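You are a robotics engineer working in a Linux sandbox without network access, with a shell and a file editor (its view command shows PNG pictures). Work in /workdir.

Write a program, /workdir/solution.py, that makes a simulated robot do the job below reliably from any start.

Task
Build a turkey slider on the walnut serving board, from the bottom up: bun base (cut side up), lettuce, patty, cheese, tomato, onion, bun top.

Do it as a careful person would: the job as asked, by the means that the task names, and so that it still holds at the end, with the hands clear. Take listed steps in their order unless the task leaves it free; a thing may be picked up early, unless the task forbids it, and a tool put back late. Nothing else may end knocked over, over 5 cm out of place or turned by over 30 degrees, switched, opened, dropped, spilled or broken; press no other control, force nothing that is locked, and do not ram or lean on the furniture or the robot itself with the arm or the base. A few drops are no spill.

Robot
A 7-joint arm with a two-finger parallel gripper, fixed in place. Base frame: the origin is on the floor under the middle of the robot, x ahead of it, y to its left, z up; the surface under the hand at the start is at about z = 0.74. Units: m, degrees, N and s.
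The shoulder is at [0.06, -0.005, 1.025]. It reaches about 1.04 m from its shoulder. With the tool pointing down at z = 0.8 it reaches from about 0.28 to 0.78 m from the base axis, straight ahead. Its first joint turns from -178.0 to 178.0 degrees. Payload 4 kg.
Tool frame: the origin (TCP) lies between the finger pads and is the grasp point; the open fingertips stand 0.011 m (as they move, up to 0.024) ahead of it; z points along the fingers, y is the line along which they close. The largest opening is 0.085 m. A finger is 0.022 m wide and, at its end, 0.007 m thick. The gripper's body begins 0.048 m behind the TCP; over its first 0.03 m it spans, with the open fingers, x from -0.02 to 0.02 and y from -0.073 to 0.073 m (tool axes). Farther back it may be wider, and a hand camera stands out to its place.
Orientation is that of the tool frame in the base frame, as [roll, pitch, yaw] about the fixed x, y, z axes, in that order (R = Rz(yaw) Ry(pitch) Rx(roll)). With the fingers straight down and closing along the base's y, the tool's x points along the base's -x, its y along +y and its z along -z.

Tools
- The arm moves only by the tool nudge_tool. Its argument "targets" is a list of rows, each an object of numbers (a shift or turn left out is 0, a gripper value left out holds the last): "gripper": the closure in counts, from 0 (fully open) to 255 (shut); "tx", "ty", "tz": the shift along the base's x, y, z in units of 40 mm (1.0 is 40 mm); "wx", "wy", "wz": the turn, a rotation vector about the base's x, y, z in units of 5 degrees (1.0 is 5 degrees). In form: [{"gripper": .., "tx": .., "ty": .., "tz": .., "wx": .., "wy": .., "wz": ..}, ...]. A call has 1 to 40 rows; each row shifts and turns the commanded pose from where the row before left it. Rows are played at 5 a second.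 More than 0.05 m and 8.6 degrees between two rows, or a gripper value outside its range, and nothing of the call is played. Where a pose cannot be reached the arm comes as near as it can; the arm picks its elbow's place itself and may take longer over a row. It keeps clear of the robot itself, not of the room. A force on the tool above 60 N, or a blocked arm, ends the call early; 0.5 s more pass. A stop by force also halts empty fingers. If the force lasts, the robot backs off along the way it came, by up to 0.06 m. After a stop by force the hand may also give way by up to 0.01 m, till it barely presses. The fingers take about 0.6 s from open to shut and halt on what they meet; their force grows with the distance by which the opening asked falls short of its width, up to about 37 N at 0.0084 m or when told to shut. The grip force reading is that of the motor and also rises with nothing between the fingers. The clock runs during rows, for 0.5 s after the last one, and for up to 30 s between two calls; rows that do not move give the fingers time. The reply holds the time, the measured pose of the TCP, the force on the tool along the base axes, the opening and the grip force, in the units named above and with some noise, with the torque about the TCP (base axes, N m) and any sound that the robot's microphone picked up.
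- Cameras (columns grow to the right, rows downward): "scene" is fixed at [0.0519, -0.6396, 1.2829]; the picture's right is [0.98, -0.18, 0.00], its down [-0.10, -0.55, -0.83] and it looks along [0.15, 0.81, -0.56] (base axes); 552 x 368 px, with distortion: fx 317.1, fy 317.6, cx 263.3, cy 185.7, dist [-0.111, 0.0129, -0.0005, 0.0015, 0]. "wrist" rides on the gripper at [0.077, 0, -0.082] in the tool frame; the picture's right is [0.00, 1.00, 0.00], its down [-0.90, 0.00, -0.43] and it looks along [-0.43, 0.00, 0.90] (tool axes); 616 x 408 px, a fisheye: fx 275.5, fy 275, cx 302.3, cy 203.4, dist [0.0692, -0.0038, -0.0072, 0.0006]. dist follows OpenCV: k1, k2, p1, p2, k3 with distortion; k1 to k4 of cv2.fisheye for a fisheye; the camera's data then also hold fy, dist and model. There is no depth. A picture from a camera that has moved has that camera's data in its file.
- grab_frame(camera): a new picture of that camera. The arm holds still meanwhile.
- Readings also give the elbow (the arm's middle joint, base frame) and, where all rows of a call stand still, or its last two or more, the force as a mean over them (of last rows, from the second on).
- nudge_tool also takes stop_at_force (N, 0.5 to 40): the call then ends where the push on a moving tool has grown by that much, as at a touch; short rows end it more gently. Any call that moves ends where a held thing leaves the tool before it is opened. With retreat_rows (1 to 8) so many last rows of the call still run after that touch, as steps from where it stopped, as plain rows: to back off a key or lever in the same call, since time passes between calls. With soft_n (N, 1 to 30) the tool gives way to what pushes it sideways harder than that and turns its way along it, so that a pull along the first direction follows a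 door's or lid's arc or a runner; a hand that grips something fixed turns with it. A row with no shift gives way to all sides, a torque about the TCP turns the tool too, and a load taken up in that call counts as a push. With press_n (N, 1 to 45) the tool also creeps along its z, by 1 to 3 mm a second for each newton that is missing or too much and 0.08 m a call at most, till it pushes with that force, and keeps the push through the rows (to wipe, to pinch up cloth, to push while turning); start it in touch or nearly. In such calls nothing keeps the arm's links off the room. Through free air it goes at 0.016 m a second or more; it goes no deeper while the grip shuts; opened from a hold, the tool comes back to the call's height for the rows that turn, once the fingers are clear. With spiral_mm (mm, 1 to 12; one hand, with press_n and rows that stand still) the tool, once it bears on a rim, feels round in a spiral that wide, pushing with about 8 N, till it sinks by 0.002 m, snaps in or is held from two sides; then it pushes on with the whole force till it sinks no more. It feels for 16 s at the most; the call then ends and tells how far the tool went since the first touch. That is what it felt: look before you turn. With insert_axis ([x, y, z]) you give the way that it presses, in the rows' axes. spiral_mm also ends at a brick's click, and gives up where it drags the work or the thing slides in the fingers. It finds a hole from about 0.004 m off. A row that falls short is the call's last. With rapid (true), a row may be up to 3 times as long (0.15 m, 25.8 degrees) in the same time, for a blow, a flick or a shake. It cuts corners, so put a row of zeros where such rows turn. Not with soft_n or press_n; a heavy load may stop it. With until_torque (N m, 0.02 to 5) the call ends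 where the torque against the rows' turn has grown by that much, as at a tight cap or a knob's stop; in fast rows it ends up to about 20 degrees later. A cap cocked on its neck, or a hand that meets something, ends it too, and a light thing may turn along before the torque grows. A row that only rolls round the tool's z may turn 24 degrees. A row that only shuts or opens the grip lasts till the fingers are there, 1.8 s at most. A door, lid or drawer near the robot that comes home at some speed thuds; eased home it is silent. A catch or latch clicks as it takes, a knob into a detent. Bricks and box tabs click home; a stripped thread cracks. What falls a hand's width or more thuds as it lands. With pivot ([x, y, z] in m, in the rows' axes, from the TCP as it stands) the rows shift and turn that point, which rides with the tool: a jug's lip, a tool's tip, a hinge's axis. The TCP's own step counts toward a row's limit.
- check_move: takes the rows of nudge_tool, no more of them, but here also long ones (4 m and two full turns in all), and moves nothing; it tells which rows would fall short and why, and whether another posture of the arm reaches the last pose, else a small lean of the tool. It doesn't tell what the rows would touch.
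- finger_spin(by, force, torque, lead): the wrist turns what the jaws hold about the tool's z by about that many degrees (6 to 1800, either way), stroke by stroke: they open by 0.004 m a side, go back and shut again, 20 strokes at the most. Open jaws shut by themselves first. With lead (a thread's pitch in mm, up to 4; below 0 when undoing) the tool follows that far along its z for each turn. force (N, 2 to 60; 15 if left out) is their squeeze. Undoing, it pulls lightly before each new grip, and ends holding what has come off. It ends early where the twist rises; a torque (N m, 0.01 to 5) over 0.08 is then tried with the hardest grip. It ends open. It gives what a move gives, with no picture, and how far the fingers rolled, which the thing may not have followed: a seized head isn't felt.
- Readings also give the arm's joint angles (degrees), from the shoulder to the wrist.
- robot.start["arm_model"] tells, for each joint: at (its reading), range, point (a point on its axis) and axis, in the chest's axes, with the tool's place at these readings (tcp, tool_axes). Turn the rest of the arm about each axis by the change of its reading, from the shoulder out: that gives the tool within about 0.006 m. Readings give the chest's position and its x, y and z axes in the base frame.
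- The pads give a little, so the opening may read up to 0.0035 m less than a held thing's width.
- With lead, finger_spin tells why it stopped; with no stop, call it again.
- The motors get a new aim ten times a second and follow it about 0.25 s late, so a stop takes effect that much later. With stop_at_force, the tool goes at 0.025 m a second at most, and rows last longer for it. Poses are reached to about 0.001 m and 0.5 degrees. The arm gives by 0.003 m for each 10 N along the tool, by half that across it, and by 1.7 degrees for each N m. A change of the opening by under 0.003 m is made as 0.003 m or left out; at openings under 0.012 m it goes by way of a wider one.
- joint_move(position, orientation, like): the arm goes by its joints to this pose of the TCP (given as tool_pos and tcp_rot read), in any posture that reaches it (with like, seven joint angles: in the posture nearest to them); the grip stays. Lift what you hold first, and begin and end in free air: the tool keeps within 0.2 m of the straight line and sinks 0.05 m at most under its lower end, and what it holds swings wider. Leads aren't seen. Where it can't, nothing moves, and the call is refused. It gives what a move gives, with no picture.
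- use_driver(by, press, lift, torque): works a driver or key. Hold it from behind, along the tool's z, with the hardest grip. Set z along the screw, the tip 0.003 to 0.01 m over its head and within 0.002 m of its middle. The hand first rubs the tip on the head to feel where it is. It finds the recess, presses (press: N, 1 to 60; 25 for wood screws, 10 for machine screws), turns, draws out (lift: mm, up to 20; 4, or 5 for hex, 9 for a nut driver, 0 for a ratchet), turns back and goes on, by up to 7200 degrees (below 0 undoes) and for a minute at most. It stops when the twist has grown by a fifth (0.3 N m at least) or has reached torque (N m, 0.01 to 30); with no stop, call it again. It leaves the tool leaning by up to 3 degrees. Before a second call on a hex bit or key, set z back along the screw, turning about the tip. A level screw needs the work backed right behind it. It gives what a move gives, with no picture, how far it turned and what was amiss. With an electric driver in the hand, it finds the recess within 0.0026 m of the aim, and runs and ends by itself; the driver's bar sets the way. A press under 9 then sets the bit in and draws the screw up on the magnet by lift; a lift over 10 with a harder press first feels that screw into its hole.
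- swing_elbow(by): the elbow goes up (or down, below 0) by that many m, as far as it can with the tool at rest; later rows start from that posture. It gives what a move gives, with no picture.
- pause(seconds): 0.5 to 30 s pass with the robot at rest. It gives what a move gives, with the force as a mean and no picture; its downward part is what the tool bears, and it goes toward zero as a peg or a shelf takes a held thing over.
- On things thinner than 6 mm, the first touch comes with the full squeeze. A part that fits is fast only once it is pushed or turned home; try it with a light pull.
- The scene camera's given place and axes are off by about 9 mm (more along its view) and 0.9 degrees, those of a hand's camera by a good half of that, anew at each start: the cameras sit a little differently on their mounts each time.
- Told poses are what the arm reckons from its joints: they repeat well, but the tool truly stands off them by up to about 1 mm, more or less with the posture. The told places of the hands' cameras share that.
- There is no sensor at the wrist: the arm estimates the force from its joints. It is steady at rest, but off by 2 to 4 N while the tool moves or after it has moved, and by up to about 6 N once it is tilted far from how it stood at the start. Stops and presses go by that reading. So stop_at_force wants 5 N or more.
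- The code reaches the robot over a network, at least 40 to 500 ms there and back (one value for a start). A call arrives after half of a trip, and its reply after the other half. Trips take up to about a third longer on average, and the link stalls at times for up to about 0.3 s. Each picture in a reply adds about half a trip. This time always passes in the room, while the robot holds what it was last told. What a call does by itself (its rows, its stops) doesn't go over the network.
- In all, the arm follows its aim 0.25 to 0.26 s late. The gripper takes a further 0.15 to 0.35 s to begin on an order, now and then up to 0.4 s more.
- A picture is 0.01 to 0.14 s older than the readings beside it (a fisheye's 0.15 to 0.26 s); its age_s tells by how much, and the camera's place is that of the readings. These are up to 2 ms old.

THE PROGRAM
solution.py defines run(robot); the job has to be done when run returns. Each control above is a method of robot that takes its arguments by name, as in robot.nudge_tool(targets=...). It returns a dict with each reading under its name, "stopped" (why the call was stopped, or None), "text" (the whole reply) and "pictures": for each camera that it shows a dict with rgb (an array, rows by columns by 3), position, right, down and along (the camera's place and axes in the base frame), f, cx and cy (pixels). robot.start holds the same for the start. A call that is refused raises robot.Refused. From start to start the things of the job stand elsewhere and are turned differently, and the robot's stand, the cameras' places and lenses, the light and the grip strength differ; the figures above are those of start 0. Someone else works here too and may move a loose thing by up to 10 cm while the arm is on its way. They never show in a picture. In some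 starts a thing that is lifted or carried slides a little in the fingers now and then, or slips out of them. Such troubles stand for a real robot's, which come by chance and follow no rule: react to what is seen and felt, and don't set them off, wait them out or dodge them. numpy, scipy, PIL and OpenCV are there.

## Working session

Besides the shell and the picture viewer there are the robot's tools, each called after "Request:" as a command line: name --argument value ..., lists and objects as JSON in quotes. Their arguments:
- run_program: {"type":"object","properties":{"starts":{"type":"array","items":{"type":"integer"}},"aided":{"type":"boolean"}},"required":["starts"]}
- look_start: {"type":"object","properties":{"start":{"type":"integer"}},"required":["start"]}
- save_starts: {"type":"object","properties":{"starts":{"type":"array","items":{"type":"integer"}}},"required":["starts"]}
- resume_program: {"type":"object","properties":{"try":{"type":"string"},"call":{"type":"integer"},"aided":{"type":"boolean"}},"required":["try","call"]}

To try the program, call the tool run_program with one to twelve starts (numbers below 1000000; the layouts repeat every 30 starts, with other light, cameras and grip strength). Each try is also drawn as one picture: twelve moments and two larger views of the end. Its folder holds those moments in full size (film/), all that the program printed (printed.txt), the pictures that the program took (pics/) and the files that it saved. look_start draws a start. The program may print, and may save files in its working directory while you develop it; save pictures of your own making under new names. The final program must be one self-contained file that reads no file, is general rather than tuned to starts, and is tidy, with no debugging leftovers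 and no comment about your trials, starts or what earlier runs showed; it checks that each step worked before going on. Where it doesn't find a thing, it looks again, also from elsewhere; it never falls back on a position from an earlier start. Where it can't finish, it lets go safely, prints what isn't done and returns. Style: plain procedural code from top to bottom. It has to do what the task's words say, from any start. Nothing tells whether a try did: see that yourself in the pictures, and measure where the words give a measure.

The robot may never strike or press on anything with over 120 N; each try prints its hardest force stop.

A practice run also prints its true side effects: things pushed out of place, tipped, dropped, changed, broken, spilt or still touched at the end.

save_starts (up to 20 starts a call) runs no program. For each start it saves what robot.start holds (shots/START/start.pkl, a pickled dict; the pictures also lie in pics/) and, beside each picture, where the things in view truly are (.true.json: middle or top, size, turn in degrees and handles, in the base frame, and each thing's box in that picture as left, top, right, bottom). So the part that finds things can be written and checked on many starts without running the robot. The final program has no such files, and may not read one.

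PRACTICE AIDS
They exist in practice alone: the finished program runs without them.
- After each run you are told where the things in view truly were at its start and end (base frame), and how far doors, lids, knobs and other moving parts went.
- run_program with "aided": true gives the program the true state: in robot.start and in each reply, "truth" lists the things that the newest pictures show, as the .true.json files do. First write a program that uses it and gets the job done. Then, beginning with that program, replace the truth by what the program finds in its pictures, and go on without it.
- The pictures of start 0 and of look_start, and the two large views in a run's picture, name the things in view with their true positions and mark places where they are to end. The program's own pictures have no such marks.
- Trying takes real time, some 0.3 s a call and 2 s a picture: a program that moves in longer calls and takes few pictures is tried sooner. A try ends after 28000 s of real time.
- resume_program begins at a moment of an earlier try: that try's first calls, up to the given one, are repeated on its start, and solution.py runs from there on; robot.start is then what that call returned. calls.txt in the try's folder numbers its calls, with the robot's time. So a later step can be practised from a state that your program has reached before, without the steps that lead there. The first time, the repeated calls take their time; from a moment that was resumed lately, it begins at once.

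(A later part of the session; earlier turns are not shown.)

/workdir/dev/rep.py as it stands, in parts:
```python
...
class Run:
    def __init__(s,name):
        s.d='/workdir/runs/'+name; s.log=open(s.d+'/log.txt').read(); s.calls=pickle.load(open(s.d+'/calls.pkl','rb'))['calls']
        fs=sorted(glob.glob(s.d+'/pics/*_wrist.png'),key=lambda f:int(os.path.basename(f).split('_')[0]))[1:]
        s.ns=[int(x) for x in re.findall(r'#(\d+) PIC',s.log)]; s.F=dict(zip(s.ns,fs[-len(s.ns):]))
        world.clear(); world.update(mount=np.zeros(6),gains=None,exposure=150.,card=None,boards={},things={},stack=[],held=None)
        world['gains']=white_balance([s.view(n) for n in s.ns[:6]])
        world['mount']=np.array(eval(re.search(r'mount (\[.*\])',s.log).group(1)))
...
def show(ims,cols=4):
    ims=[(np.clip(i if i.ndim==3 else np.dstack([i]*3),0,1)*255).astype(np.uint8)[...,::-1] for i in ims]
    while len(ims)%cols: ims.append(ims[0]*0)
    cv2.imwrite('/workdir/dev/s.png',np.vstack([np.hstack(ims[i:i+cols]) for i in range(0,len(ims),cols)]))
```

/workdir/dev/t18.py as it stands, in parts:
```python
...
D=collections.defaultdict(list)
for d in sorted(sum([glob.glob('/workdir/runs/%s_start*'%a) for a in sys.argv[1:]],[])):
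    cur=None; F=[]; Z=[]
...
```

```bash
cd /workdir && cat > dev/ends.py <<'EOF'
# last two wrist views of each run, cropped round the stack: ends.py prefix
import sys,glob,os,cv2,numpy as np
cells=[]
for d in sorted(glob.glob('/workdir/runs/%s_start*'%sys.argv[1])):
    fs=sorted(glob.glob(d+'/pics/*_wrist.png'),key=lambda f:int(os.path.basename(f).split('_')[0]))[-2:]
    pair=[]
    for f in fs:
        im=cv2.imread(f); h=cv2.cvtColor(im,cv2.COLOR_BGR2HSV).astype(np.float32)
        best=max((194,410),key=lambda cx:(h[105:155,cx-25:cx+25,1]).mean())
        c=cv2.resize(im[70:190,best-60:best+60],None,fx=1.75,fy=1.75,interpolation=cv2.INTER_CUBIC); pair.append(c)
    c=np.hstack(pair); cv2.putText(c,d.split('start')[1],(3,16),0,0.6,(0,255,255),2); cells.append(c)
while len(cells)%3: cells.append(np.zeros_like(cells[0]))
cv2.imwrite('/workdir/dev/s.png',np.vstack([np.hstack(cells[i:i+3]) for i in range(0,len(cells),3)]))
EOF
timeout 100 python3 dev/ends.py 020; ls runs/020_start221/pics | grep png | tr '\n' ' '; echo; ls runs/020_start220/pics | grep png | tr '\n' ' '; awk '{printf "%s:%s:%s ", $1,$2,substr($4,1,1)}' runs/020_start221/calls.txt
```

```text
000_scene.png 000_wrist.png 005_wrist.png 007_wrist.png 010_wrist.png 012_wrist.png 015_wrist.png 017_wrist.png 020_wrist.png 022_wrist.png 025_wrist.png 027_wrist.png 030_wrist.png 032_wrist.png 035_wrist.png 041_wrist.png 044_wrist.png 053_wrist.png 055_wrist.png 058_wrist.png 060_wrist.png 068_wrist.png 074_wrist.png 077_wrist.png 085_wrist.png 088_wrist.png 090_wrist.png 093_wrist.png 095_wrist.png 101_wrist.png 103_wrist.png 112_wrist.png 114_wrist.png 116_wrist.png 119_wrist.png 126_wrist.png 132_wrist.png 134_wrist.png 142_wrist.png 144_wrist.png 147_wrist.png 149_wrist.png 151_wrist.png 157_wrist.png 159_wrist.png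 167_wrist.png 169_wrist.png 171_wrist.png 174_wrist.png 176_wrist.png 182_wrist.png 184_wrist.png 186_wrist.png 189_wrist.png 194_wrist.png 196_wrist.png 201_wrist.png 203_wrist.png 205_wrist.png 207_wrist.png 210_wrist.png 212_wrist.png 214_wrist.png 216_wrist.png 218_wrist.png 224_wrist.png 226_wrist.png 234_wrist.png 236_wrist.png 238_wrist.png 240_wrist.png 242_wrist.png 248_wrist.png 250_wrist.png 257_wrist.png 260_wrist.png 
000_scene.png 000_wrist.png 005_wrist.png 007_wrist.png 010_wrist.png 012_wrist.png 015_wrist.png 017_wrist.png 020_wrist.png 022_wrist.png 025_wrist.png 027_wrist.png 030_wrist.png 032_wrist.png 035_wrist.png 041_wrist.png 044_wrist.png 053_wrist.png 055_wrist.png 058_wrist.png 060_wrist.png 068_wrist.png 074_wrist.png 077_wrist.png 085_wrist.png 088_wrist.png 090_wrist.png 093_wrist.png 095_wrist.png 101_wrist.png 104_wrist.png 112_wrist.png 114_wrist.png 117_wrist.png 119_wrist.png 126_wrist.png 132_wrist.png 134_wrist.png 142_wrist.png 144_wrist.png 147_wrist.png 149_wrist.png 151_wrist.png 157_wrist.png 159_wrist.png 167_wrist.png 169_wrist.png 172_wrist.png 174_wrist.png 176_wrist.png 182_wrist.png 184_wrist.png 192_wrist.png 194_wrist.png 196_wrist.png 198_wrist.png 200_wrist.png 206_wrist.png 208_wrist.png 216_wrist.png 218_wrist.png 1:1.2:n 2:3.0:n 3:9.4:j 4:9.5:g 5:12.6:j 6:12.7:g 7:17.8:j 8:17.9:g 9:20.5:j 10:20.6:g 11:23.6:j 12:23.7:g 13:26.3:j 14:26.4:g 15:34.9:n 16:35.0:g 17:38.5:n 18:38.6:g 19:42.3:n 20:42.4:g 21:45.9:n 22:46.0:g 23:55.6:n 24:55.7:g 25:58.8:n 26:58.9:g 27:61.6:n 28:61.7:g 29:65.3:n 30:67.3:n 31:68.9:n 32:71.1:n 33:71.2:g 34:75.8:n 35:75.9:g 36:78.7:n 37:80.5:n 38:82.5:n 39:84.1:n 40:86.5:n 41:88.9:n 42:89.0:g 43:92.2:n 44:92.3:g 45:95.6:n 46:95.7:g 47:98.8:n 48:98.9:g 49:103.0:n 50:104.8:n 51:107.9:n 52:109.5:n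 53:111.2:n 54:111.2:g 55:113.2:n 56:114.6:n 57:119.2:n 58:120.6:n 59:120.7:g 60:126.0:n 61:126.1:g 62:128.0:n 63:129.8:n 64:132.0:n 65:133.6:n 66:136.0:n 67:139.1:n 68:139.2:g 69:142.4:n 70:142.5:g 71:146.6:n 72:146.7:g 73:150.0:n 74:150.2:g 75:152.8:n 76:152.9:g 77:156.5:n 78:158.5:n 79:160.1:n 80:162.3:n 81:162.4:g 82:165.7:n 83:165.8:g 84:167.8:n 85:169.6:n 86:171.6:n 87:173.2:n 88:175.6:n 89:178.0:n 90:178.1:g 91:181.3:n 92:181.4:g 93:186.2:n 94:186.3:g 95:189.8:n 96:189.9:g 97:193.8:n 98:195.6:n 99:198.8:n 100:200.4:n 101:202.0:n 102:202.1:g 103:204.0:n 104:205.6:n 105:210.2:n 106:211.6:n 107:211.7:g 108:218.0:n 109:218.2:g 110:220.1:n 111:221.9:n 112:224.1:n 113:225.7:n 114:228.1:n 115:230.9:n 116:231.0:g 117:234.2:n 118:234.3:g 119:237.1:n 120:237.2:g 121:240.2:n 122:240.3:g 123:242.9:n 124:243.1:g 125:246.7:n 126:248.7:n 127:250.3:n 128:252.5:n 129:252.6:g 130:259.2:n 131:259.3:g 132:261.2:n 133:263.0:n 134:265.3:n 135:266.9:n 136:269.3:n 137:271.7:n 138:271.8:g 139:275.0:n 140:275.1:g 141:278.9:n 142:279.0:g 143:282.1:n 144:282.2:g 145:289.9:n 146:290.0:g 147:293.7:n 148:295.7:n 149:297.5:n 150:299.0:n 151:299.1:g 152:306.1:n 153:306.2:g 154:309.3:n 155:309.4:g 156:317.3:n 157:317.4:g 158:321.1:n 159:323.1:n 160:324.7:n 161:326.8:n 162:326.9:g 163:332.1:n 164:332.2:g 165:334.5:n 166:336.7:n 167:340.4:j 168:340.5:g 169:344.0:j 170:344.1:g 171:347.7:j 172:347.8:g 173:350.5:j 174:350.6:g 175:352.9:j 176:353.0:g 177:356.1:j 178:356.2:g 179:361.8:n 180:361.9:g 181:365.0:n 182:365.1:g 183:367.7:n 184:367.8:g 185:371.4:n 186:373.4:n 187:375.2:n 188:377.5:n 189:377.6:g 190:382.9:n 191:383.1:g 192:385.0:n 193:386.8:n 194:388.8:n 195:390.4:n 196:392.8:n 197:395.5:n 198:395.6:g 199:398.8:n 200:398.9:g 201:403.0:n 202:403.1:g 203:406.4:n 204:406.5:g 205:409.2:n 206:409.3:g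 207:413.0:n 208:415.0:n 209:416.8:n 210:419.0:n 211:419.1:g 212:424.3:n 213:424.4:g 214:426.4:n 215:428.2:n 216:430.4:n 217:432.0:n 218:434.4:n 219:436.8:n 220:436.9:g 221:440.1:n 222:440.2:g 223:442.0:n 
```

View /workdir/dev/s.png

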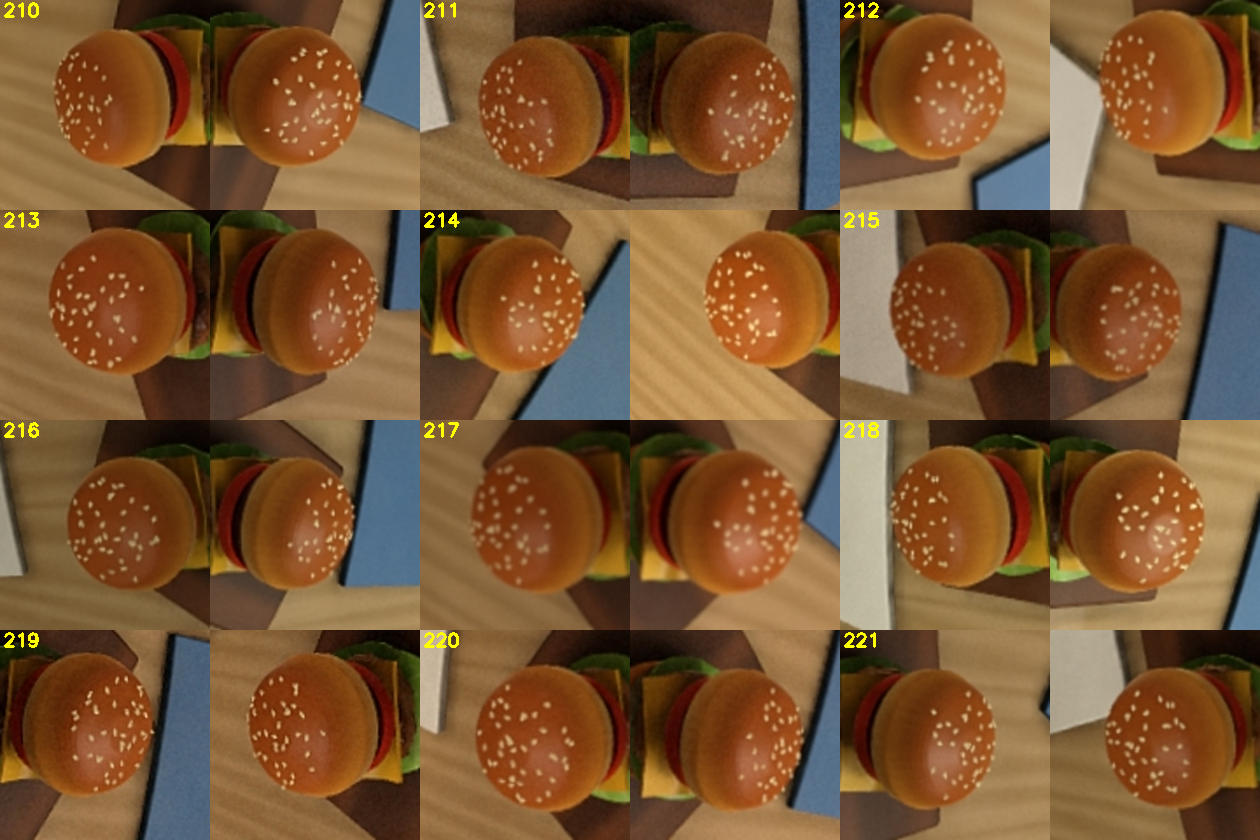

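```bash
cd /workdir && cat > dev/mont.py <<'EOF'
# mont.py run n... : montage of the program's wrist pictures by file number
import sys,cv2,numpy as np
d='/workdir/runs/'+sys.argv[1]; ims=[]
for n in sys.argv[2:]:
    im=cv2.imread(f'{d}/pics/{int(n):03d}_wrist.png'); im=cv2.resize(im,None,fx=0.68,fy=0.68,interpolation=cv2.INTER_AREA); cv2.putText(im,n,(3,18),0,0.6,(0,255,255),2); ims.append(im)
while len(ims)%3: ims.append(np.zeros_like(ims[0]))
cv2.imwrite('/workdir/dev/s.png',np.vstack([np.hstack(ims[i:i+3]) for i in range(0,len(ims),3)]))
EOF
python3 dev/mont.py 020_start221 171 174 176 182 184 186 189 194 196 216 218 224
```

```text
(no output)
```

View /workdir/dev/s.png

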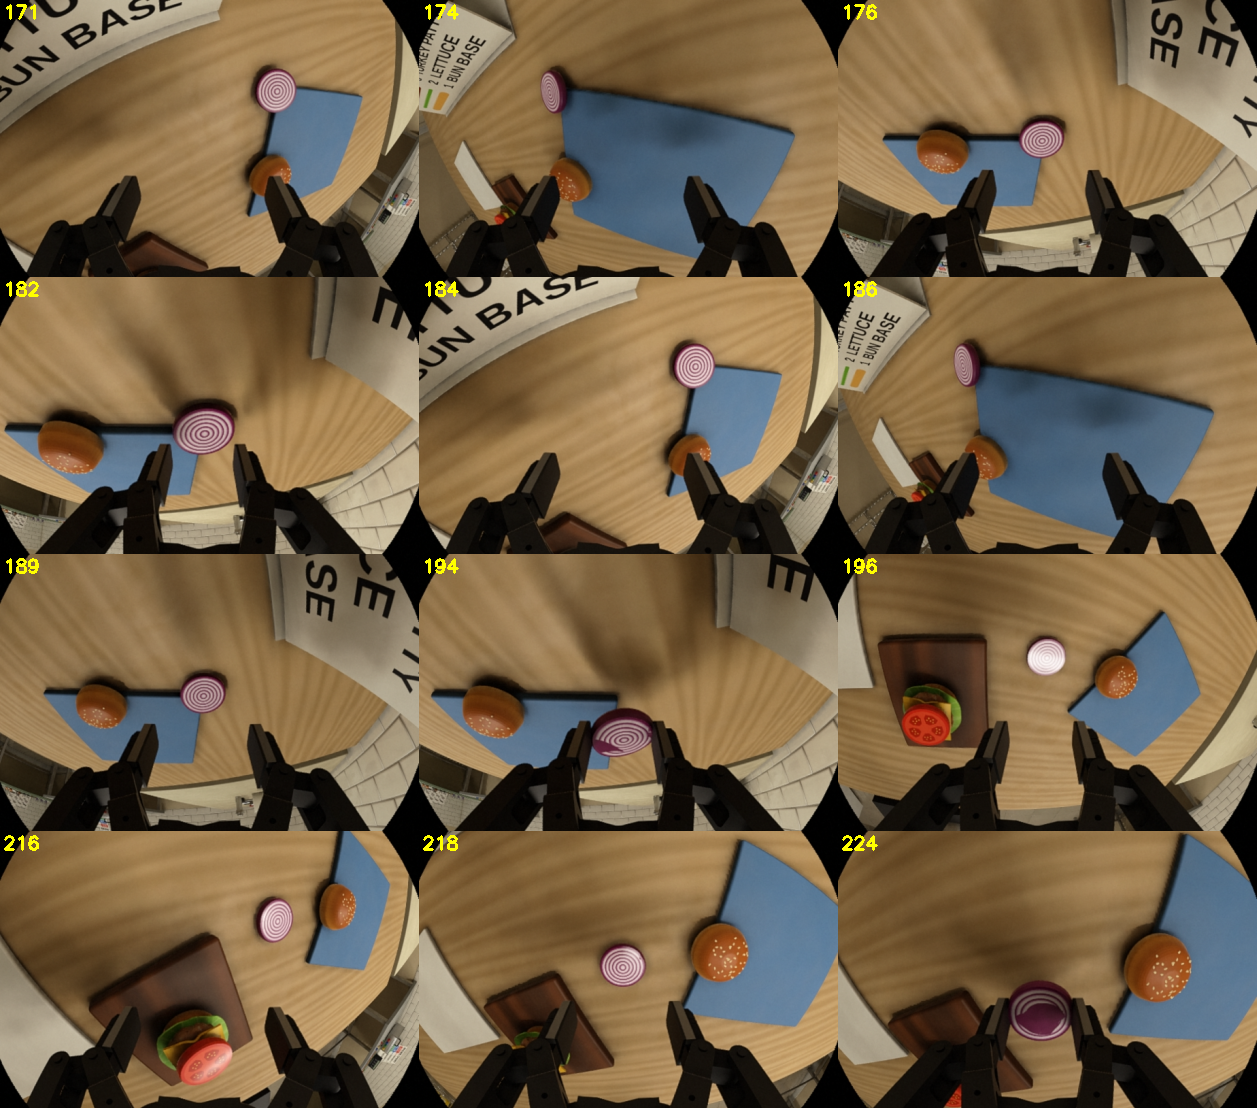

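Request:
run_program --starts '[222,223,224,225,226,227,228,229,230,231,232,233]'

```text
start 222: the program ran to its end; ended at 409 s after 203 calls; force stops 0; side effects: none; picture: runs/021_start222/film.png
truly, at the start (base frame, m): bun base middle [0.65, 0.119, 0.758]; lettuce leaf middle [0.597, 0.26, 0.75], its own corners [[0.585, 0.297, 0.751], [0.563, 0.246, 0.751], [0.608, 0.225, 0.751], [0.632, 0.275, 0.751]], 100% lying open; fried turkey patty middle [0.423, -0.196, 0.752]; cheese slice middle [0.52, -0.343, 0.75], its own corners [[0.486, -0.326, 0.75], [0.503, -0.377, 0.75], [0.554, -0.361, 0.75], [0.538, -0.309, 0.75]], 100% lying open; tomato slice middle [0.568, 0.189, 0.753]; red onion slice middle [0.591, -0.215, 0.753]; bun top middle [0.871, -0.323, 0.752]; walnut serving board middle [0.678, -0.056, 0.748], turned -7.0 degrees; prep board middle [0.628, 0.201, 0.744], turned -104.0 degrees
truly, at the end (base frame, m): bun base middle [0.678, -0.055, 0.765]; lettuce leaf middle [0.679, -0.051, 0.774], its own corners [[0.712, -0.033, 0.773], [0.659, -0.02, 0.777], [0.646, -0.068, 0.776], [0.699, -0.082, 0.777]], 100% lying open; fried turkey patty middle [0.679, -0.05, 0.781]; cheese slice middle [0.677, -0.052, 0.79], its own corners [[0.647, -0.071, 0.785], [0.699, -0.081, 0.787], [0.707, -0.029, 0.79], [0.653, -0.023, 0.79]], 100% lying open; tomato slice middle [0.678, -0.058, 0.798]; bun top middle [0.678, -0.057, 0.823]; walnut serving board middle [0.678, -0.056, 0.748], turned -7.0 degrees; prep board middle [0.63, 0.197, 0.744], turned -103.0 degrees; recipe card middle [0.915, 0.01, 0.873], turned -87.0 degrees; prep board middle [0.561, -0.286, 0.744], turned -80.0 degrees
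The slider is built.

start 223: the program ran to its end; ended at 402 s after 185 calls; force stops 0; side effects: none; picture: runs/021_start223/film.png
truly, at the start (base frame, m): bun base middle [0.457, 0.308, 0.755]; lettuce leaf middle [0.531, 0.432, 0.75], its own corners [[0.512, 0.466, 0.751], [0.5, 0.411, 0.751], [0.549, 0.399, 0.751], [0.563, 0.453, 0.751]], 100% lying open; fried turkey patty middle [0.597, -0.095, 0.756]; cheese slice middle [0.619, -0.209, 0.75], its own corners [[0.587, -0.188, 0.75], [0.597, -0.24, 0.75], [0.65, -0.231, 0.75], [0.641, -0.177, 0.75]], 100% lying open; tomato slice middle [0.741, 0.032, 0.745]; red onion slice middle [0.727, -0.069, 0.753]; bun top middle [0.707, -0.245, 0.761]; walnut serving board middle [0.58, 0.137, 0.748], turned -81.0 degrees; prep board middle [0.572, 0.379, 0.744], turned -94.0 degrees
truly, at the end (base frame, m): bun base middle [0.581, 0.139, 0.765]; lettuce leaf middle [0.582, 0.138, 0.775], its own corners [[0.598, 0.172, 0.777], [0.548, 0.149, 0.78], [0.566, 0.105, 0.778], [0.617, 0.126, 0.779]], 100% lying open; fried turkey patty middle [0.582, 0.137, 0.781]; cheese slice middle [0.581, 0.139, 0.79], its own corners [[0.548, 0.156, 0.787], [0.563, 0.106, 0.789], [0.614, 0.121, 0.79], [0.6, 0.171, 0.787]], 100% lying open; tomato slice middle [0.58, 0.139, 0.798]; bun top middle [0.579, 0.142, 0.822]; walnut serving board middle [0.58, 0.137, 0.748], turned -81.0 degrees; prep board middle [0.573, 0.378, 0.744], turned -94.0 degrees
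The slider is built.

start 224: the program ran to its end; ended at 383 s after 185 calls; force stops 0; side effects: none; picture: runs/021_start224/film.png
truly, at the start (base frame, m): bun base middle [0.442, 0.425, 0.755]; lettuce leaf middle [0.509, 0.515, 0.75], its own corners [[0.488, 0.548, 0.751], [0.479, 0.493, 0.751], [0.528, 0.484, 0.751], [0.539, 0.538, 0.751]], 100% lying open; fried turkey patty middle [0.723, 0.147, 0.753]; cheese slice middle [0.575, -0.031, 0.75], its own corners [[0.544, -0.009, 0.75], [0.552, -0.062, 0.75], [0.606, -0.054, 0.75], [0.597, 0.0, 0.75]], 100% lying open; tomato slice middle [0.602, 0.411, 0.753]; red onion slice middle [0.707, 0.253, 0.744]; bun top middle [0.734, -0.036, 0.759]; walnut serving board middle [0.523, 0.241, 0.748], turned -179.0 degrees; prep board middle [0.624, 0.02, 0.744], turned -89.0 degrees
truly, at the end (base frame, m): lettuce leaf middle [0.518, 0.245, 0.774], its own corners [[0.527, 0.282, 0.778], [0.482, 0.249, 0.777], [0.51, 0.209, 0.776], [0.554, 0.241, 0.78]], 100% lying open; fried turkey patty middle [0.519, 0.246, 0.781]; cheese slice middle [0.522, 0.241, 0.791], its own corners [[0.487, 0.251, 0.794], [0.51, 0.206, 0.791], [0.558, 0.231, 0.792], [0.535, 0.276, 0.793]], 100% lying open; tomato slice middle [0.522, 0.242, 0.799]; bun top middle [0.523, 0.242, 0.823]; walnut serving board middle [0.523, 0.241, 0.748], turned -179.0 degrees; prep board middle [0.553, 0.465, 0.744], turned -90.0 degrees; prep board middle [0.623, 0.021, 0.744], turned -89.0 degrees
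The slider is built.

start 225: the program ran to its end; ended at 373 s after 185 calls; force stops 0; side effects: none; picture: runs/021_start225/film.png
truly, at the start (base frame, m): bun base middle [0.729, 0.08, 0.749]; lettuce leaf middle [0.614, 0.485, 0.75], its own corners [[0.6, 0.521, 0.751], [0.581, 0.468, 0.751], [0.628, 0.45, 0.751], [0.649, 0.502, 0.751]], 100% lying open; fried turkey patty middle [0.507, -0.063, 0.756]; cheese slice middle [0.522, -0.184, 0.75], its own corners [[0.487, -0.17, 0.75], [0.508, -0.219, 0.75], [0.558, -0.198, 0.75], [0.536, -0.148, 0.75]], 100% lying open; tomato slice middle [0.723, 0.179, 0.745]; red onion slice middle [0.669, 0.31, 0.753]; bun top middle [0.766, -0.093, 0.752]; walnut serving board middle [0.531, 0.166, 0.748], turned -130.0 degrees; prep board middle [0.557, -0.122, 0.744], turned -74.0 degrees
truly, at the end (base frame, m): bun base middle [0.531, 0.166, 0.765]; lettuce leaf middle [0.537, 0.157, 0.775], its own corners [[0.553, 0.192, 0.776], [0.503, 0.169, 0.777], [0.521, 0.125, 0.778], [0.572, 0.147, 0.78]], 100% lying open; fried turkey patty middle [0.534, 0.161, 0.781]; cheese slice middle [0.529, 0.167, 0.791], its own corners [[0.512, 0.134, 0.792], [0.563, 0.152, 0.792], [0.546, 0.2, 0.794], [0.494, 0.182, 0.789]], 100% lying open; tomato slice middle [0.531, 0.167, 0.798]; bun top middle [0.532, 0.166, 0.822]; walnut serving board middle [0.531, 0.166, 0.748], turned -130.0 degrees; prep board middle [0.557, -0.122, 0.744], turned -74.0 degrees; recipe card middle [0.89, 0.179, 0.873], turned -86.0 degrees
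The slider is built.

start 226: the program ran to its end; ended at 386 s after 185 calls; force stops 0; side effects: none; picture: runs/021_start226/film.png
truly, at the start (base frame, m): bun base middle [0.466, 0.428, 0.749]; lettuce leaf middle [0.615, 0.559, 0.75], its own corners [[0.599, 0.594, 0.751], [0.583, 0.54, 0.751], [0.63, 0.525, 0.751], [0.648, 0.577, 0.751]], 100% lying open; fried turkey patty middle [0.462, 0.303, 0.747]; cheese slice middle [0.521, -0.055, 0.75], its own corners [[0.493, -0.029, 0.75], [0.495, -0.083, 0.75], [0.549, -0.082, 0.75], [0.548, -0.027, 0.75]], 100% lying open; tomato slice middle [0.643, 0.411, 0.753]; red onion slice middle [0.488, 0.022, 0.753]; bun top middle [0.779, 0.029, 0.752]; walnut serving board middle [0.613, 0.236, 0.748], turned 101.0 degrees; prep board middle [0.576, -0.011, 0.744], turned -97.0 degrees
truly, at the end (base frame, m): bun base middle [0.614, 0.237, 0.765]; lettuce leaf middle [0.616, 0.232, 0.774], its own corners [[0.63, 0.268, 0.775], [0.582, 0.241, 0.78], [0.603, 0.198, 0.777], [0.653, 0.222, 0.777]], 100% lying open; fried turkey patty middle [0.618, 0.232, 0.781]; cheese slice middle [0.612, 0.238, 0.791], its own corners [[0.577, 0.249, 0.79], [0.599, 0.203, 0.792], [0.648, 0.226, 0.795], [0.626, 0.273, 0.793]], 100% lying open; tomato slice middle [0.612, 0.237, 0.798]; bun top middle [0.614, 0.236, 0.822]; walnut serving board middle [0.613, 0.236, 0.748], turned 101.0 degrees; prep board middle [0.576, -0.011, 0.744], turned -97.0 degrees; recipe card middle [0.885, 0.302, 0.873], turned -89.0 degrees; prep board middle [0.653, 0.502, 0.744], turned -98.0 degrees
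The slider is built.

start 227: the program ran to its end; ended at 354 s after 185 calls; force stops 0; side effects: none; picture: runs/021_start227/film.png
truly, at the start (base frame, m): bun base middle [0.506, 0.18, 0.758]; lettuce leaf middle [0.503, 0.322, 0.75], its own corners [[0.473, 0.346, 0.751], [0.482, 0.291, 0.751], [0.531, 0.298, 0.751], [0.525, 0.354, 0.751]], 100% lying open; fried turkey patty middle [0.488, 0.058, 0.747]; cheese slice middle [0.522, -0.229, 0.75], its own corners [[0.505, -0.195, 0.75], [0.488, -0.246, 0.75], [0.539, -0.264, 0.75], [0.557, -0.212, 0.75]], 100% lying open; tomato slice middle [0.656, 0.207, 0.753]; red onion slice middle [0.607, -0.192, 0.753]; bun top middle [0.776, 0.072, 0.752]; walnut serving board middle [0.62, 0.05, 0.748], turned -90.0 degrees; prep board middle [0.561, 0.288, 0.744], turned -72.0 degrees
truly, at the end (base frame, m): bun base middle [0.621, 0.05, 0.765]; lettuce leaf middle [0.62, 0.051, 0.774], its own corners [[0.594, 0.079, 0.775], [0.595, 0.024, 0.776], [0.645, 0.024, 0.774], [0.646, 0.079, 0.777]], 100% lying open; fried turkey patty middle [0.621, 0.05, 0.781]; cheese slice middle [0.62, 0.052, 0.792], its own corners [[0.591, 0.074, 0.794], [0.596, 0.024, 0.794], [0.65, 0.029, 0.795], [0.645, 0.08, 0.793]], 100% lying open; tomato slice middle [0.621, 0.052, 0.799]; bun top middle [0.621, 0.052, 0.824]; walnut serving board middle [0.62, 0.05, 0.748], turned -90.0 degrees; prep board middle [0.59, -0.207, 0.744], turned -117.0 degrees; prep board middle [0.561, 0.288, 0.744], turned -72.0 degrees; recipe card middle [0.947, 0.126, 0.873], turned -88.0 degrees
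The slider is built.

start 228: the program ran to its end; ended at 377 s after 185 calls; force stops 0; side effects: none; picture: runs/021_start228/film.png
truly, at the start (base frame, m): bun base middle [0.656, 0.37, 0.755]; lettuce leaf middle [0.485, 0.347, 0.75], its own corners [[0.451, 0.364, 0.751], [0.472, 0.313, 0.751], [0.518, 0.331, 0.751], [0.499, 0.383, 0.751]], 100% lying open; fried turkey patty middle [0.538, -0.12, 0.756]; cheese slice middle [0.495, -0.297, 0.75], its own corners [[0.457, -0.295, 0.75], [0.493, -0.335, 0.75], [0.533, -0.299, 0.75], [0.497, -0.258, 0.75]], 100% lying open; tomato slice middle [0.549, 0.174, 0.75]; red onion slice middle [0.74, -0.225, 0.744]; bun top middle [0.717, -0.063, 0.752]; walnut serving board middle [0.546, 0.045, 0.748], turned -168.0 degrees; prep board middle [0.508, -0.228, 0.744], turned -56.0 degrees
truly, at the end (base frame, m): lettuce leaf middle [0.546, 0.049, 0.774], its own corners [[0.522, 0.079, 0.775], [0.52, 0.024, 0.774], [0.57, 0.021, 0.775], [0.573, 0.076, 0.777]], 100% lying open; fried turkey patty middle [0.542, 0.046, 0.781]; cheese slice middle [0.542, 0.046, 0.791], its own corners [[0.517, 0.02, 0.795], [0.571, 0.023, 0.791], [0.568, 0.073, 0.795], [0.513, 0.07, 0.79]], 100% lying open; tomato slice middle [0.545, 0.045, 0.799]; bun top middle [0.545, 0.045, 0.824]; walnut serving board middle [0.546, 0.045, 0.748], turned -168.0 degrees; prep board middle [0.55, 0.327, 0.744], turned -59.0 degrees; prep board middle [0.508, -0.228, 0.744], turned -56.0 degrees; recipe card middle [0.895, 0.044, 0.873], turned -93.0 degrees
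The slider is built.

start 229: the program ran to its end; ended at 414 s after 185 calls; force stops 0; side effects: none; picture: runs/021_start229/film.png
truly, at the start (base frame, m): bun base middle [0.636, 0.089, 0.754]; lettuce leaf middle [0.505, 0.258, 0.75], its own corners [[0.481, 0.288, 0.751], [0.478, 0.232, 0.751], [0.528, 0.229, 0.751], [0.532, 0.284, 0.751]], 100% lying open; fried turkey patty middle [0.707, -0.024, 0.747]; cheese slice middle [0.573, -0.362, 0.75], its own corners [[0.541, -0.342, 0.75], [0.553, -0.394, 0.75], [0.606, -0.382, 0.75], [0.594, -0.329, 0.75]], 100% lying open; tomato slice middle [0.628, 0.209, 0.753]; red onion slice middle [0.72, -0.244, 0.751]; bun top middle [0.741, -0.128, 0.752]; walnut serving board middle [0.474, -0.057, 0.748], turned -67.0 degrees; prep board middle [0.618, -0.307, 0.744], turned -85.0 degrees
truly, at the end (base frame, m): lettuce leaf middle [0.475, -0.054, 0.774], its own corners [[0.453, -0.023, 0.775], [0.448, -0.079, 0.776], [0.497, -0.084, 0.776], [0.504, -0.029, 0.774]], 100% lying open; fried turkey patty middle [0.477, -0.053, 0.781]; cheese slice middle [0.477, -0.056, 0.79], its own corners [[0.447, -0.079, 0.789], [0.5, -0.085, 0.786], [0.507, -0.033, 0.791], [0.453, -0.027, 0.79]], 100% lying open; tomato slice middle [0.475, -0.054, 0.798]; bun top middle [0.476, -0.052, 0.823]; walnut serving board middle [0.474, -0.057, 0.748], turned -67.0 degrees; prep board middle [0.554, 0.213, 0.744], turned -84.0 degrees
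The slider is built.

start 230: the program ran to its end; ended at 356 s after 185 calls; force stops 0; side effects: none; picture: runs/021_start230/film.png
truly, at the start (base frame, m): bun base middle [0.452, 0.292, 0.755]; lettuce leaf middle [0.46, 0.434, 0.75], its own corners [[0.428, 0.455, 0.751], [0.443, 0.401, 0.751], [0.492, 0.413, 0.751], [0.479, 0.468, 0.751]], 100% lying open; fried turkey patty middle [0.685, 0.079, 0.747]; cheese slice middle [0.469, -0.148, 0.75], its own corners [[0.452, -0.114, 0.75], [0.436, -0.165, 0.75], [0.487, -0.182, 0.75], [0.504, -0.129, 0.75]], 100% lying open; tomato slice middle [0.66, 0.323, 0.749]; red onion slice middle [0.459, 0.102, 0.744]; bun top middle [0.623, -0.203, 0.758]; walnut serving board middle [0.57, 0.15, 0.748], turned -90.0 degrees; prep board middle [0.536, -0.124, 0.744], turned -115.0 degrees; recipe card middle [0.871, 0.089, 0.873], turned -78.0 degrees
truly, at the end (base frame, m): lettuce leaf middle [0.57, 0.149, 0.774], its own corners [[0.538, 0.171, 0.775], [0.552, 0.117, 0.777], [0.6, 0.128, 0.776], [0.589, 0.182, 0.776]], 100% lying open; fried turkey patty middle [0.571, 0.151, 0.781]; cheese slice middle [0.57, 0.146, 0.792], its own corners [[0.536, 0.162, 0.795], [0.552, 0.114, 0.791], [0.604, 0.131, 0.793], [0.588, 0.179, 0.796]], 100% lying open; tomato slice middle [0.571, 0.148, 0.799]; bun top middle [0.571, 0.145, 0.823]; walnut serving board middle [0.57, 0.15, 0.748], turned -90.0 degrees; prep board middle [0.525, 0.406, 0.744], turned -64.0 degrees; prep board middle [0.536, -0.121, 0.744], turned -114.0 degrees; recipe card middle [0.871, 0.089, 0.873], turned -78.0 degrees
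The slider is built.

start 231: the program ran to its end; ended at 363 s after 185 calls; force stops 0; side effects: none; picture: runs/021_start231/film.png
truly, at the start (base frame, m): bun base middle [0.514, 0.318, 0.758]; lettuce leaf middle [0.591, 0.406, 0.75], its own corners [[0.58, 0.443, 0.751], [0.556, 0.393, 0.751], [0.6, 0.371, 0.751], [0.627, 0.42, 0.751]], 100% lying open; fried turkey patty middle [0.466, -0.038, 0.747]; cheese slice middle [0.547, -0.216, 0.75], its own corners [[0.526, -0.184, 0.75], [0.515, -0.237, 0.75], [0.568, -0.248, 0.75], [0.579, -0.194, 0.75]], 100% lying open; tomato slice middle [0.682, 0.329, 0.753]; red onion slice middle [0.419, 0.144, 0.744]; bun top middle [0.706, 0.072, 0.752]; walnut serving board middle [0.569, 0.1, 0.748], turned -90.0 degrees; prep board middle [0.619, 0.345, 0.744], turned -107.0 degrees
truly, at the end (base frame, m): bun base middle [0.57, 0.101, 0.765]; lettuce leaf middle [0.571, 0.095, 0.774], its own corners [[0.592, 0.127, 0.775], [0.539, 0.113, 0.774], [0.551, 0.065, 0.776], [0.605, 0.077, 0.776]], 100% lying open; fried turkey patty middle [0.57, 0.102, 0.781]; cheese slice middle [0.568, 0.102, 0.79], its own corners [[0.536, 0.121, 0.788], [0.548, 0.072, 0.786], [0.6, 0.083, 0.79], [0.588, 0.134, 0.787]], 100% lying open; tomato slice middle [0.568, 0.105, 0.798]; bun top middle [0.57, 0.105, 0.823]; walnut serving board middle [0.569, 0.1, 0.748], turned -90.0 degrees; prep board middle [0.618, 0.346, 0.744], turned -107.0 degrees; recipe card middle [0.877, 0.013, 0.873], turned -95.0 degrees
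The slider is built.

start 232: the program ran to its end; ended at 358 s after 185 calls; force stops 0; side effects: none; picture: runs/021_start232/film.png
truly, at the start (base frame, m): bun base middle [0.532, 0.327, 0.758]; lettuce leaf middle [0.527, 0.44, 0.75], its own corners [[0.523, 0.478, 0.751], [0.491, 0.433, 0.751], [0.531, 0.403, 0.751], [0.565, 0.447, 0.751]], 100% lying open; fried turkey patty middle [0.394, -0.011, 0.747]; cheese slice middle [0.564, -0.206, 0.75], its own corners [[0.532, -0.185, 0.75], [0.543, -0.238, 0.75], [0.596, -0.227, 0.75], [0.585, -0.174, 0.75]], 100% lying open; tomato slice middle [0.628, 0.458, 0.753]; red onion slice middle [0.509, 0.13, 0.744]; bun top middle [0.692, -0.245, 0.761]; walnut serving board middle [0.679, 0.131, 0.748], turned 179.0 degrees; prep board middle [0.545, 0.375, 0.744], turned -117.0 degrees
truly, at the end (base frame, m): bun base middle [0.68, 0.132, 0.765]; lettuce leaf middle [0.677, 0.133, 0.774], its own corners [[0.695, 0.167, 0.777], [0.644, 0.147, 0.778], [0.66, 0.101, 0.776], [0.711, 0.119, 0.78]], 100% lying open; fried turkey patty middle [0.677, 0.133, 0.781]; cheese slice middle [0.68, 0.13, 0.79], its own corners [[0.647, 0.15, 0.79], [0.66, 0.098, 0.789], [0.712, 0.112, 0.787], [0.7, 0.162, 0.788]], 100% lying open; tomato slice middle [0.68, 0.132, 0.798]; bun top middle [0.678, 0.133, 0.822]; walnut serving board middle [0.679, 0.131, 0.748], turned 179.0 degrees; prep board middle [0.544, 0.375, 0.744], turned -117.0 degrees; recipe card middle [0.891, 0.079, 0.873], turned -91.0 degrees; prep board middle [0.611, -0.154, 0.744], turned -87.0 degrees
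The slider is built.

start 233: the program ran to its end; ended at 444 s after 185 calls; force stops 0; side effects: none; picture: runs/021_start233/film.png
truly, at the start (base frame, m): bun base middle [0.599, 0.213, 0.758]; lettuce leaf middle [0.514, 0.332, 0.75], its own corners [[0.487, 0.359, 0.751], [0.489, 0.304, 0.751], [0.539, 0.305, 0.751], [0.539, 0.361, 0.751]], 100% lying open; fried turkey patty middle [0.694, -0.054, 0.747]; cheese slice middle [0.536, -0.275, 0.75], its own corners [[0.511, -0.246, 0.75], [0.508, -0.3, 0.75], [0.562, -0.304, 0.75], [0.566, -0.25, 0.75]], 100% lying open; tomato slice middle [0.567, 0.489, 0.745]; red onion slice middle [0.614, -0.175, 0.753]; bun top middle [0.66, -0.323, 0.761]; walnut serving board middle [0.557, 0.035, 0.748], turned -106.0 degrees; prep board middle [0.568, 0.292, 0.744], turned -78.0 degrees
truly, at the end (base frame, m): bun base middle [0.557, 0.034, 0.765]; lettuce leaf middle [0.556, 0.035, 0.774], its own corners [[0.53, 0.063, 0.776], [0.532, 0.008, 0.776], [0.581, 0.009, 0.775], [0.581, 0.063, 0.778]], 100% lying open; fried turkey patty middle [0.557, 0.034, 0.781]; cheese slice middle [0.555, 0.035, 0.791], its own corners [[0.525, 0.057, 0.792], [0.531, 0.006, 0.79], [0.585, 0.013, 0.794], [0.579, 0.063, 0.793]], 100% lying open; tomato slice middle [0.556, 0.035, 0.799]; bun top middle [0.555, 0.035, 0.823]; walnut serving board middle [0.557, 0.035, 0.748], turned -106.0 degrees; prep board middle [0.568, 0.292, 0.744], turned -78.0 degrees; recipe card middle [0.864, -0.065, 0.873], turned -85.0 degrees; prep board middle [0.596, -0.237, 0.744], turned -102.0 degrees
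The slider is built.
```

```bash
cd /workdir && timeout 100 python3 dev/ends.py 021; ls runs/021_start222/pics | grep wrist.png | cut -c1-3 | tr '\n' ' '; echo;  awk '{printf "%s", substr($4,1,1)}' runs/021_start222/calls.txt; echo; awk '{printf "%s", substr($4,1,1)}' runs/021_start223/calls.txt
```

```text
000 005 008 010 013 015 018 021 023 026 028 031 033 036 042 045 054 056 059 061 069 075 078 086 089 091 093 096 102 104 113 115 117 120 127 133 135 143 145 148 150 152 158 160 168 170 172 174 177 182 184 192 194 197 199 201 206 209 216 218 221 226 229 236 238 
nnjgjgjgjgjgjgngngngngngngngnnnngngnnnnnngngngngnnnnngnnnngngnnnnnngngngngngnnnngngnnnnnngngngngnnnnngnnnngngnnnnnngngngngngnnnngngnnnnnngngngngngnnnngngnnnnnngngngngngnnnngngnnnnnngngngnnnngngnnnnnngngn
nnjgjgjgjgjgjgngngngngngngngnnnngngnnnnnngngngngnnnnngnnnngngnnnnnngngngngngnnnngngnnnnnngngngngnnnnngnnnngngnnnnnngngngngngnnnngngnnnnnngngngngngnnnngngnnnnnngngngngngnnnngngnnnnnngngn
```

View /workdir/dev/s.png

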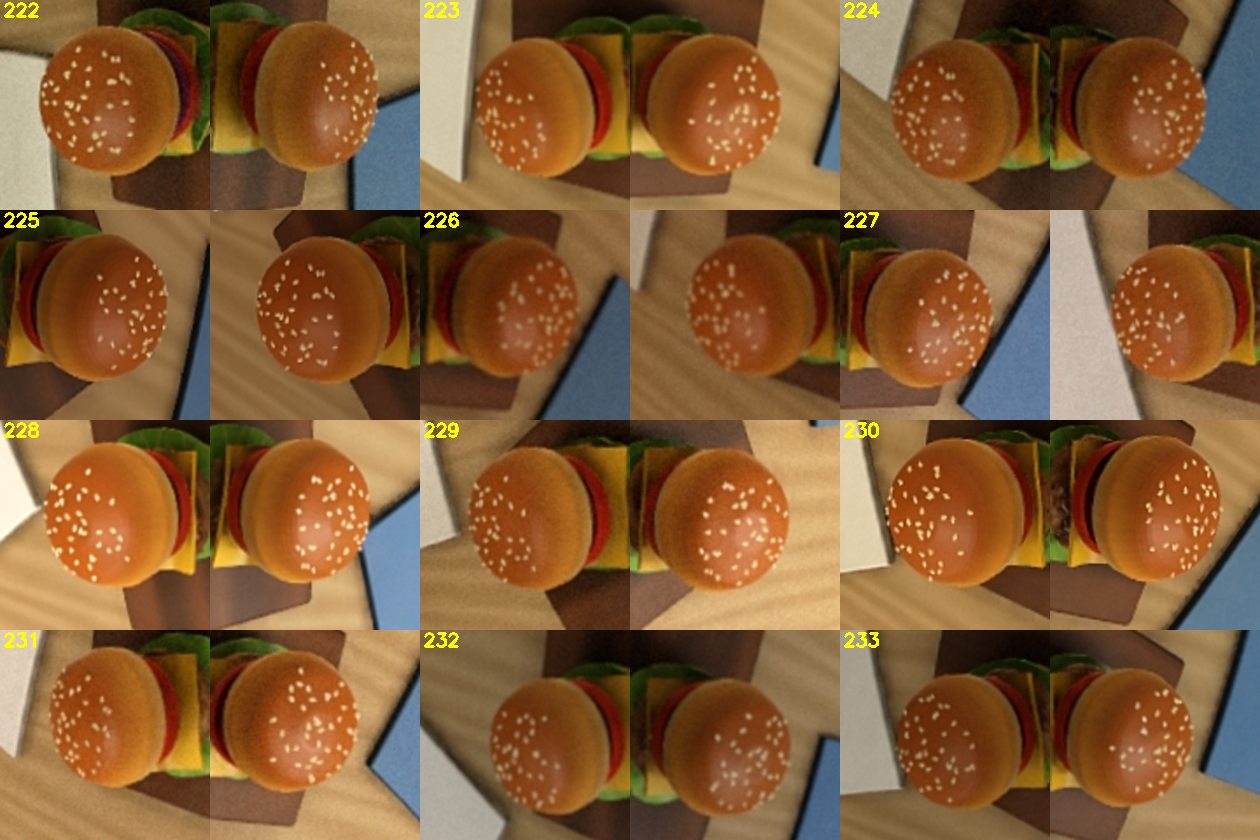

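```bash
cd /workdir && python3 dev/mont.py 021_start222 199 201 206 209 216 218 221 226 229 236 238; grep -l "note_board walnut board -> True" runs/*/log.txt
```

```text
runs/019_start34/log.txt
runs/019_start35/log.txt
runs/019_start57/log.txt
```

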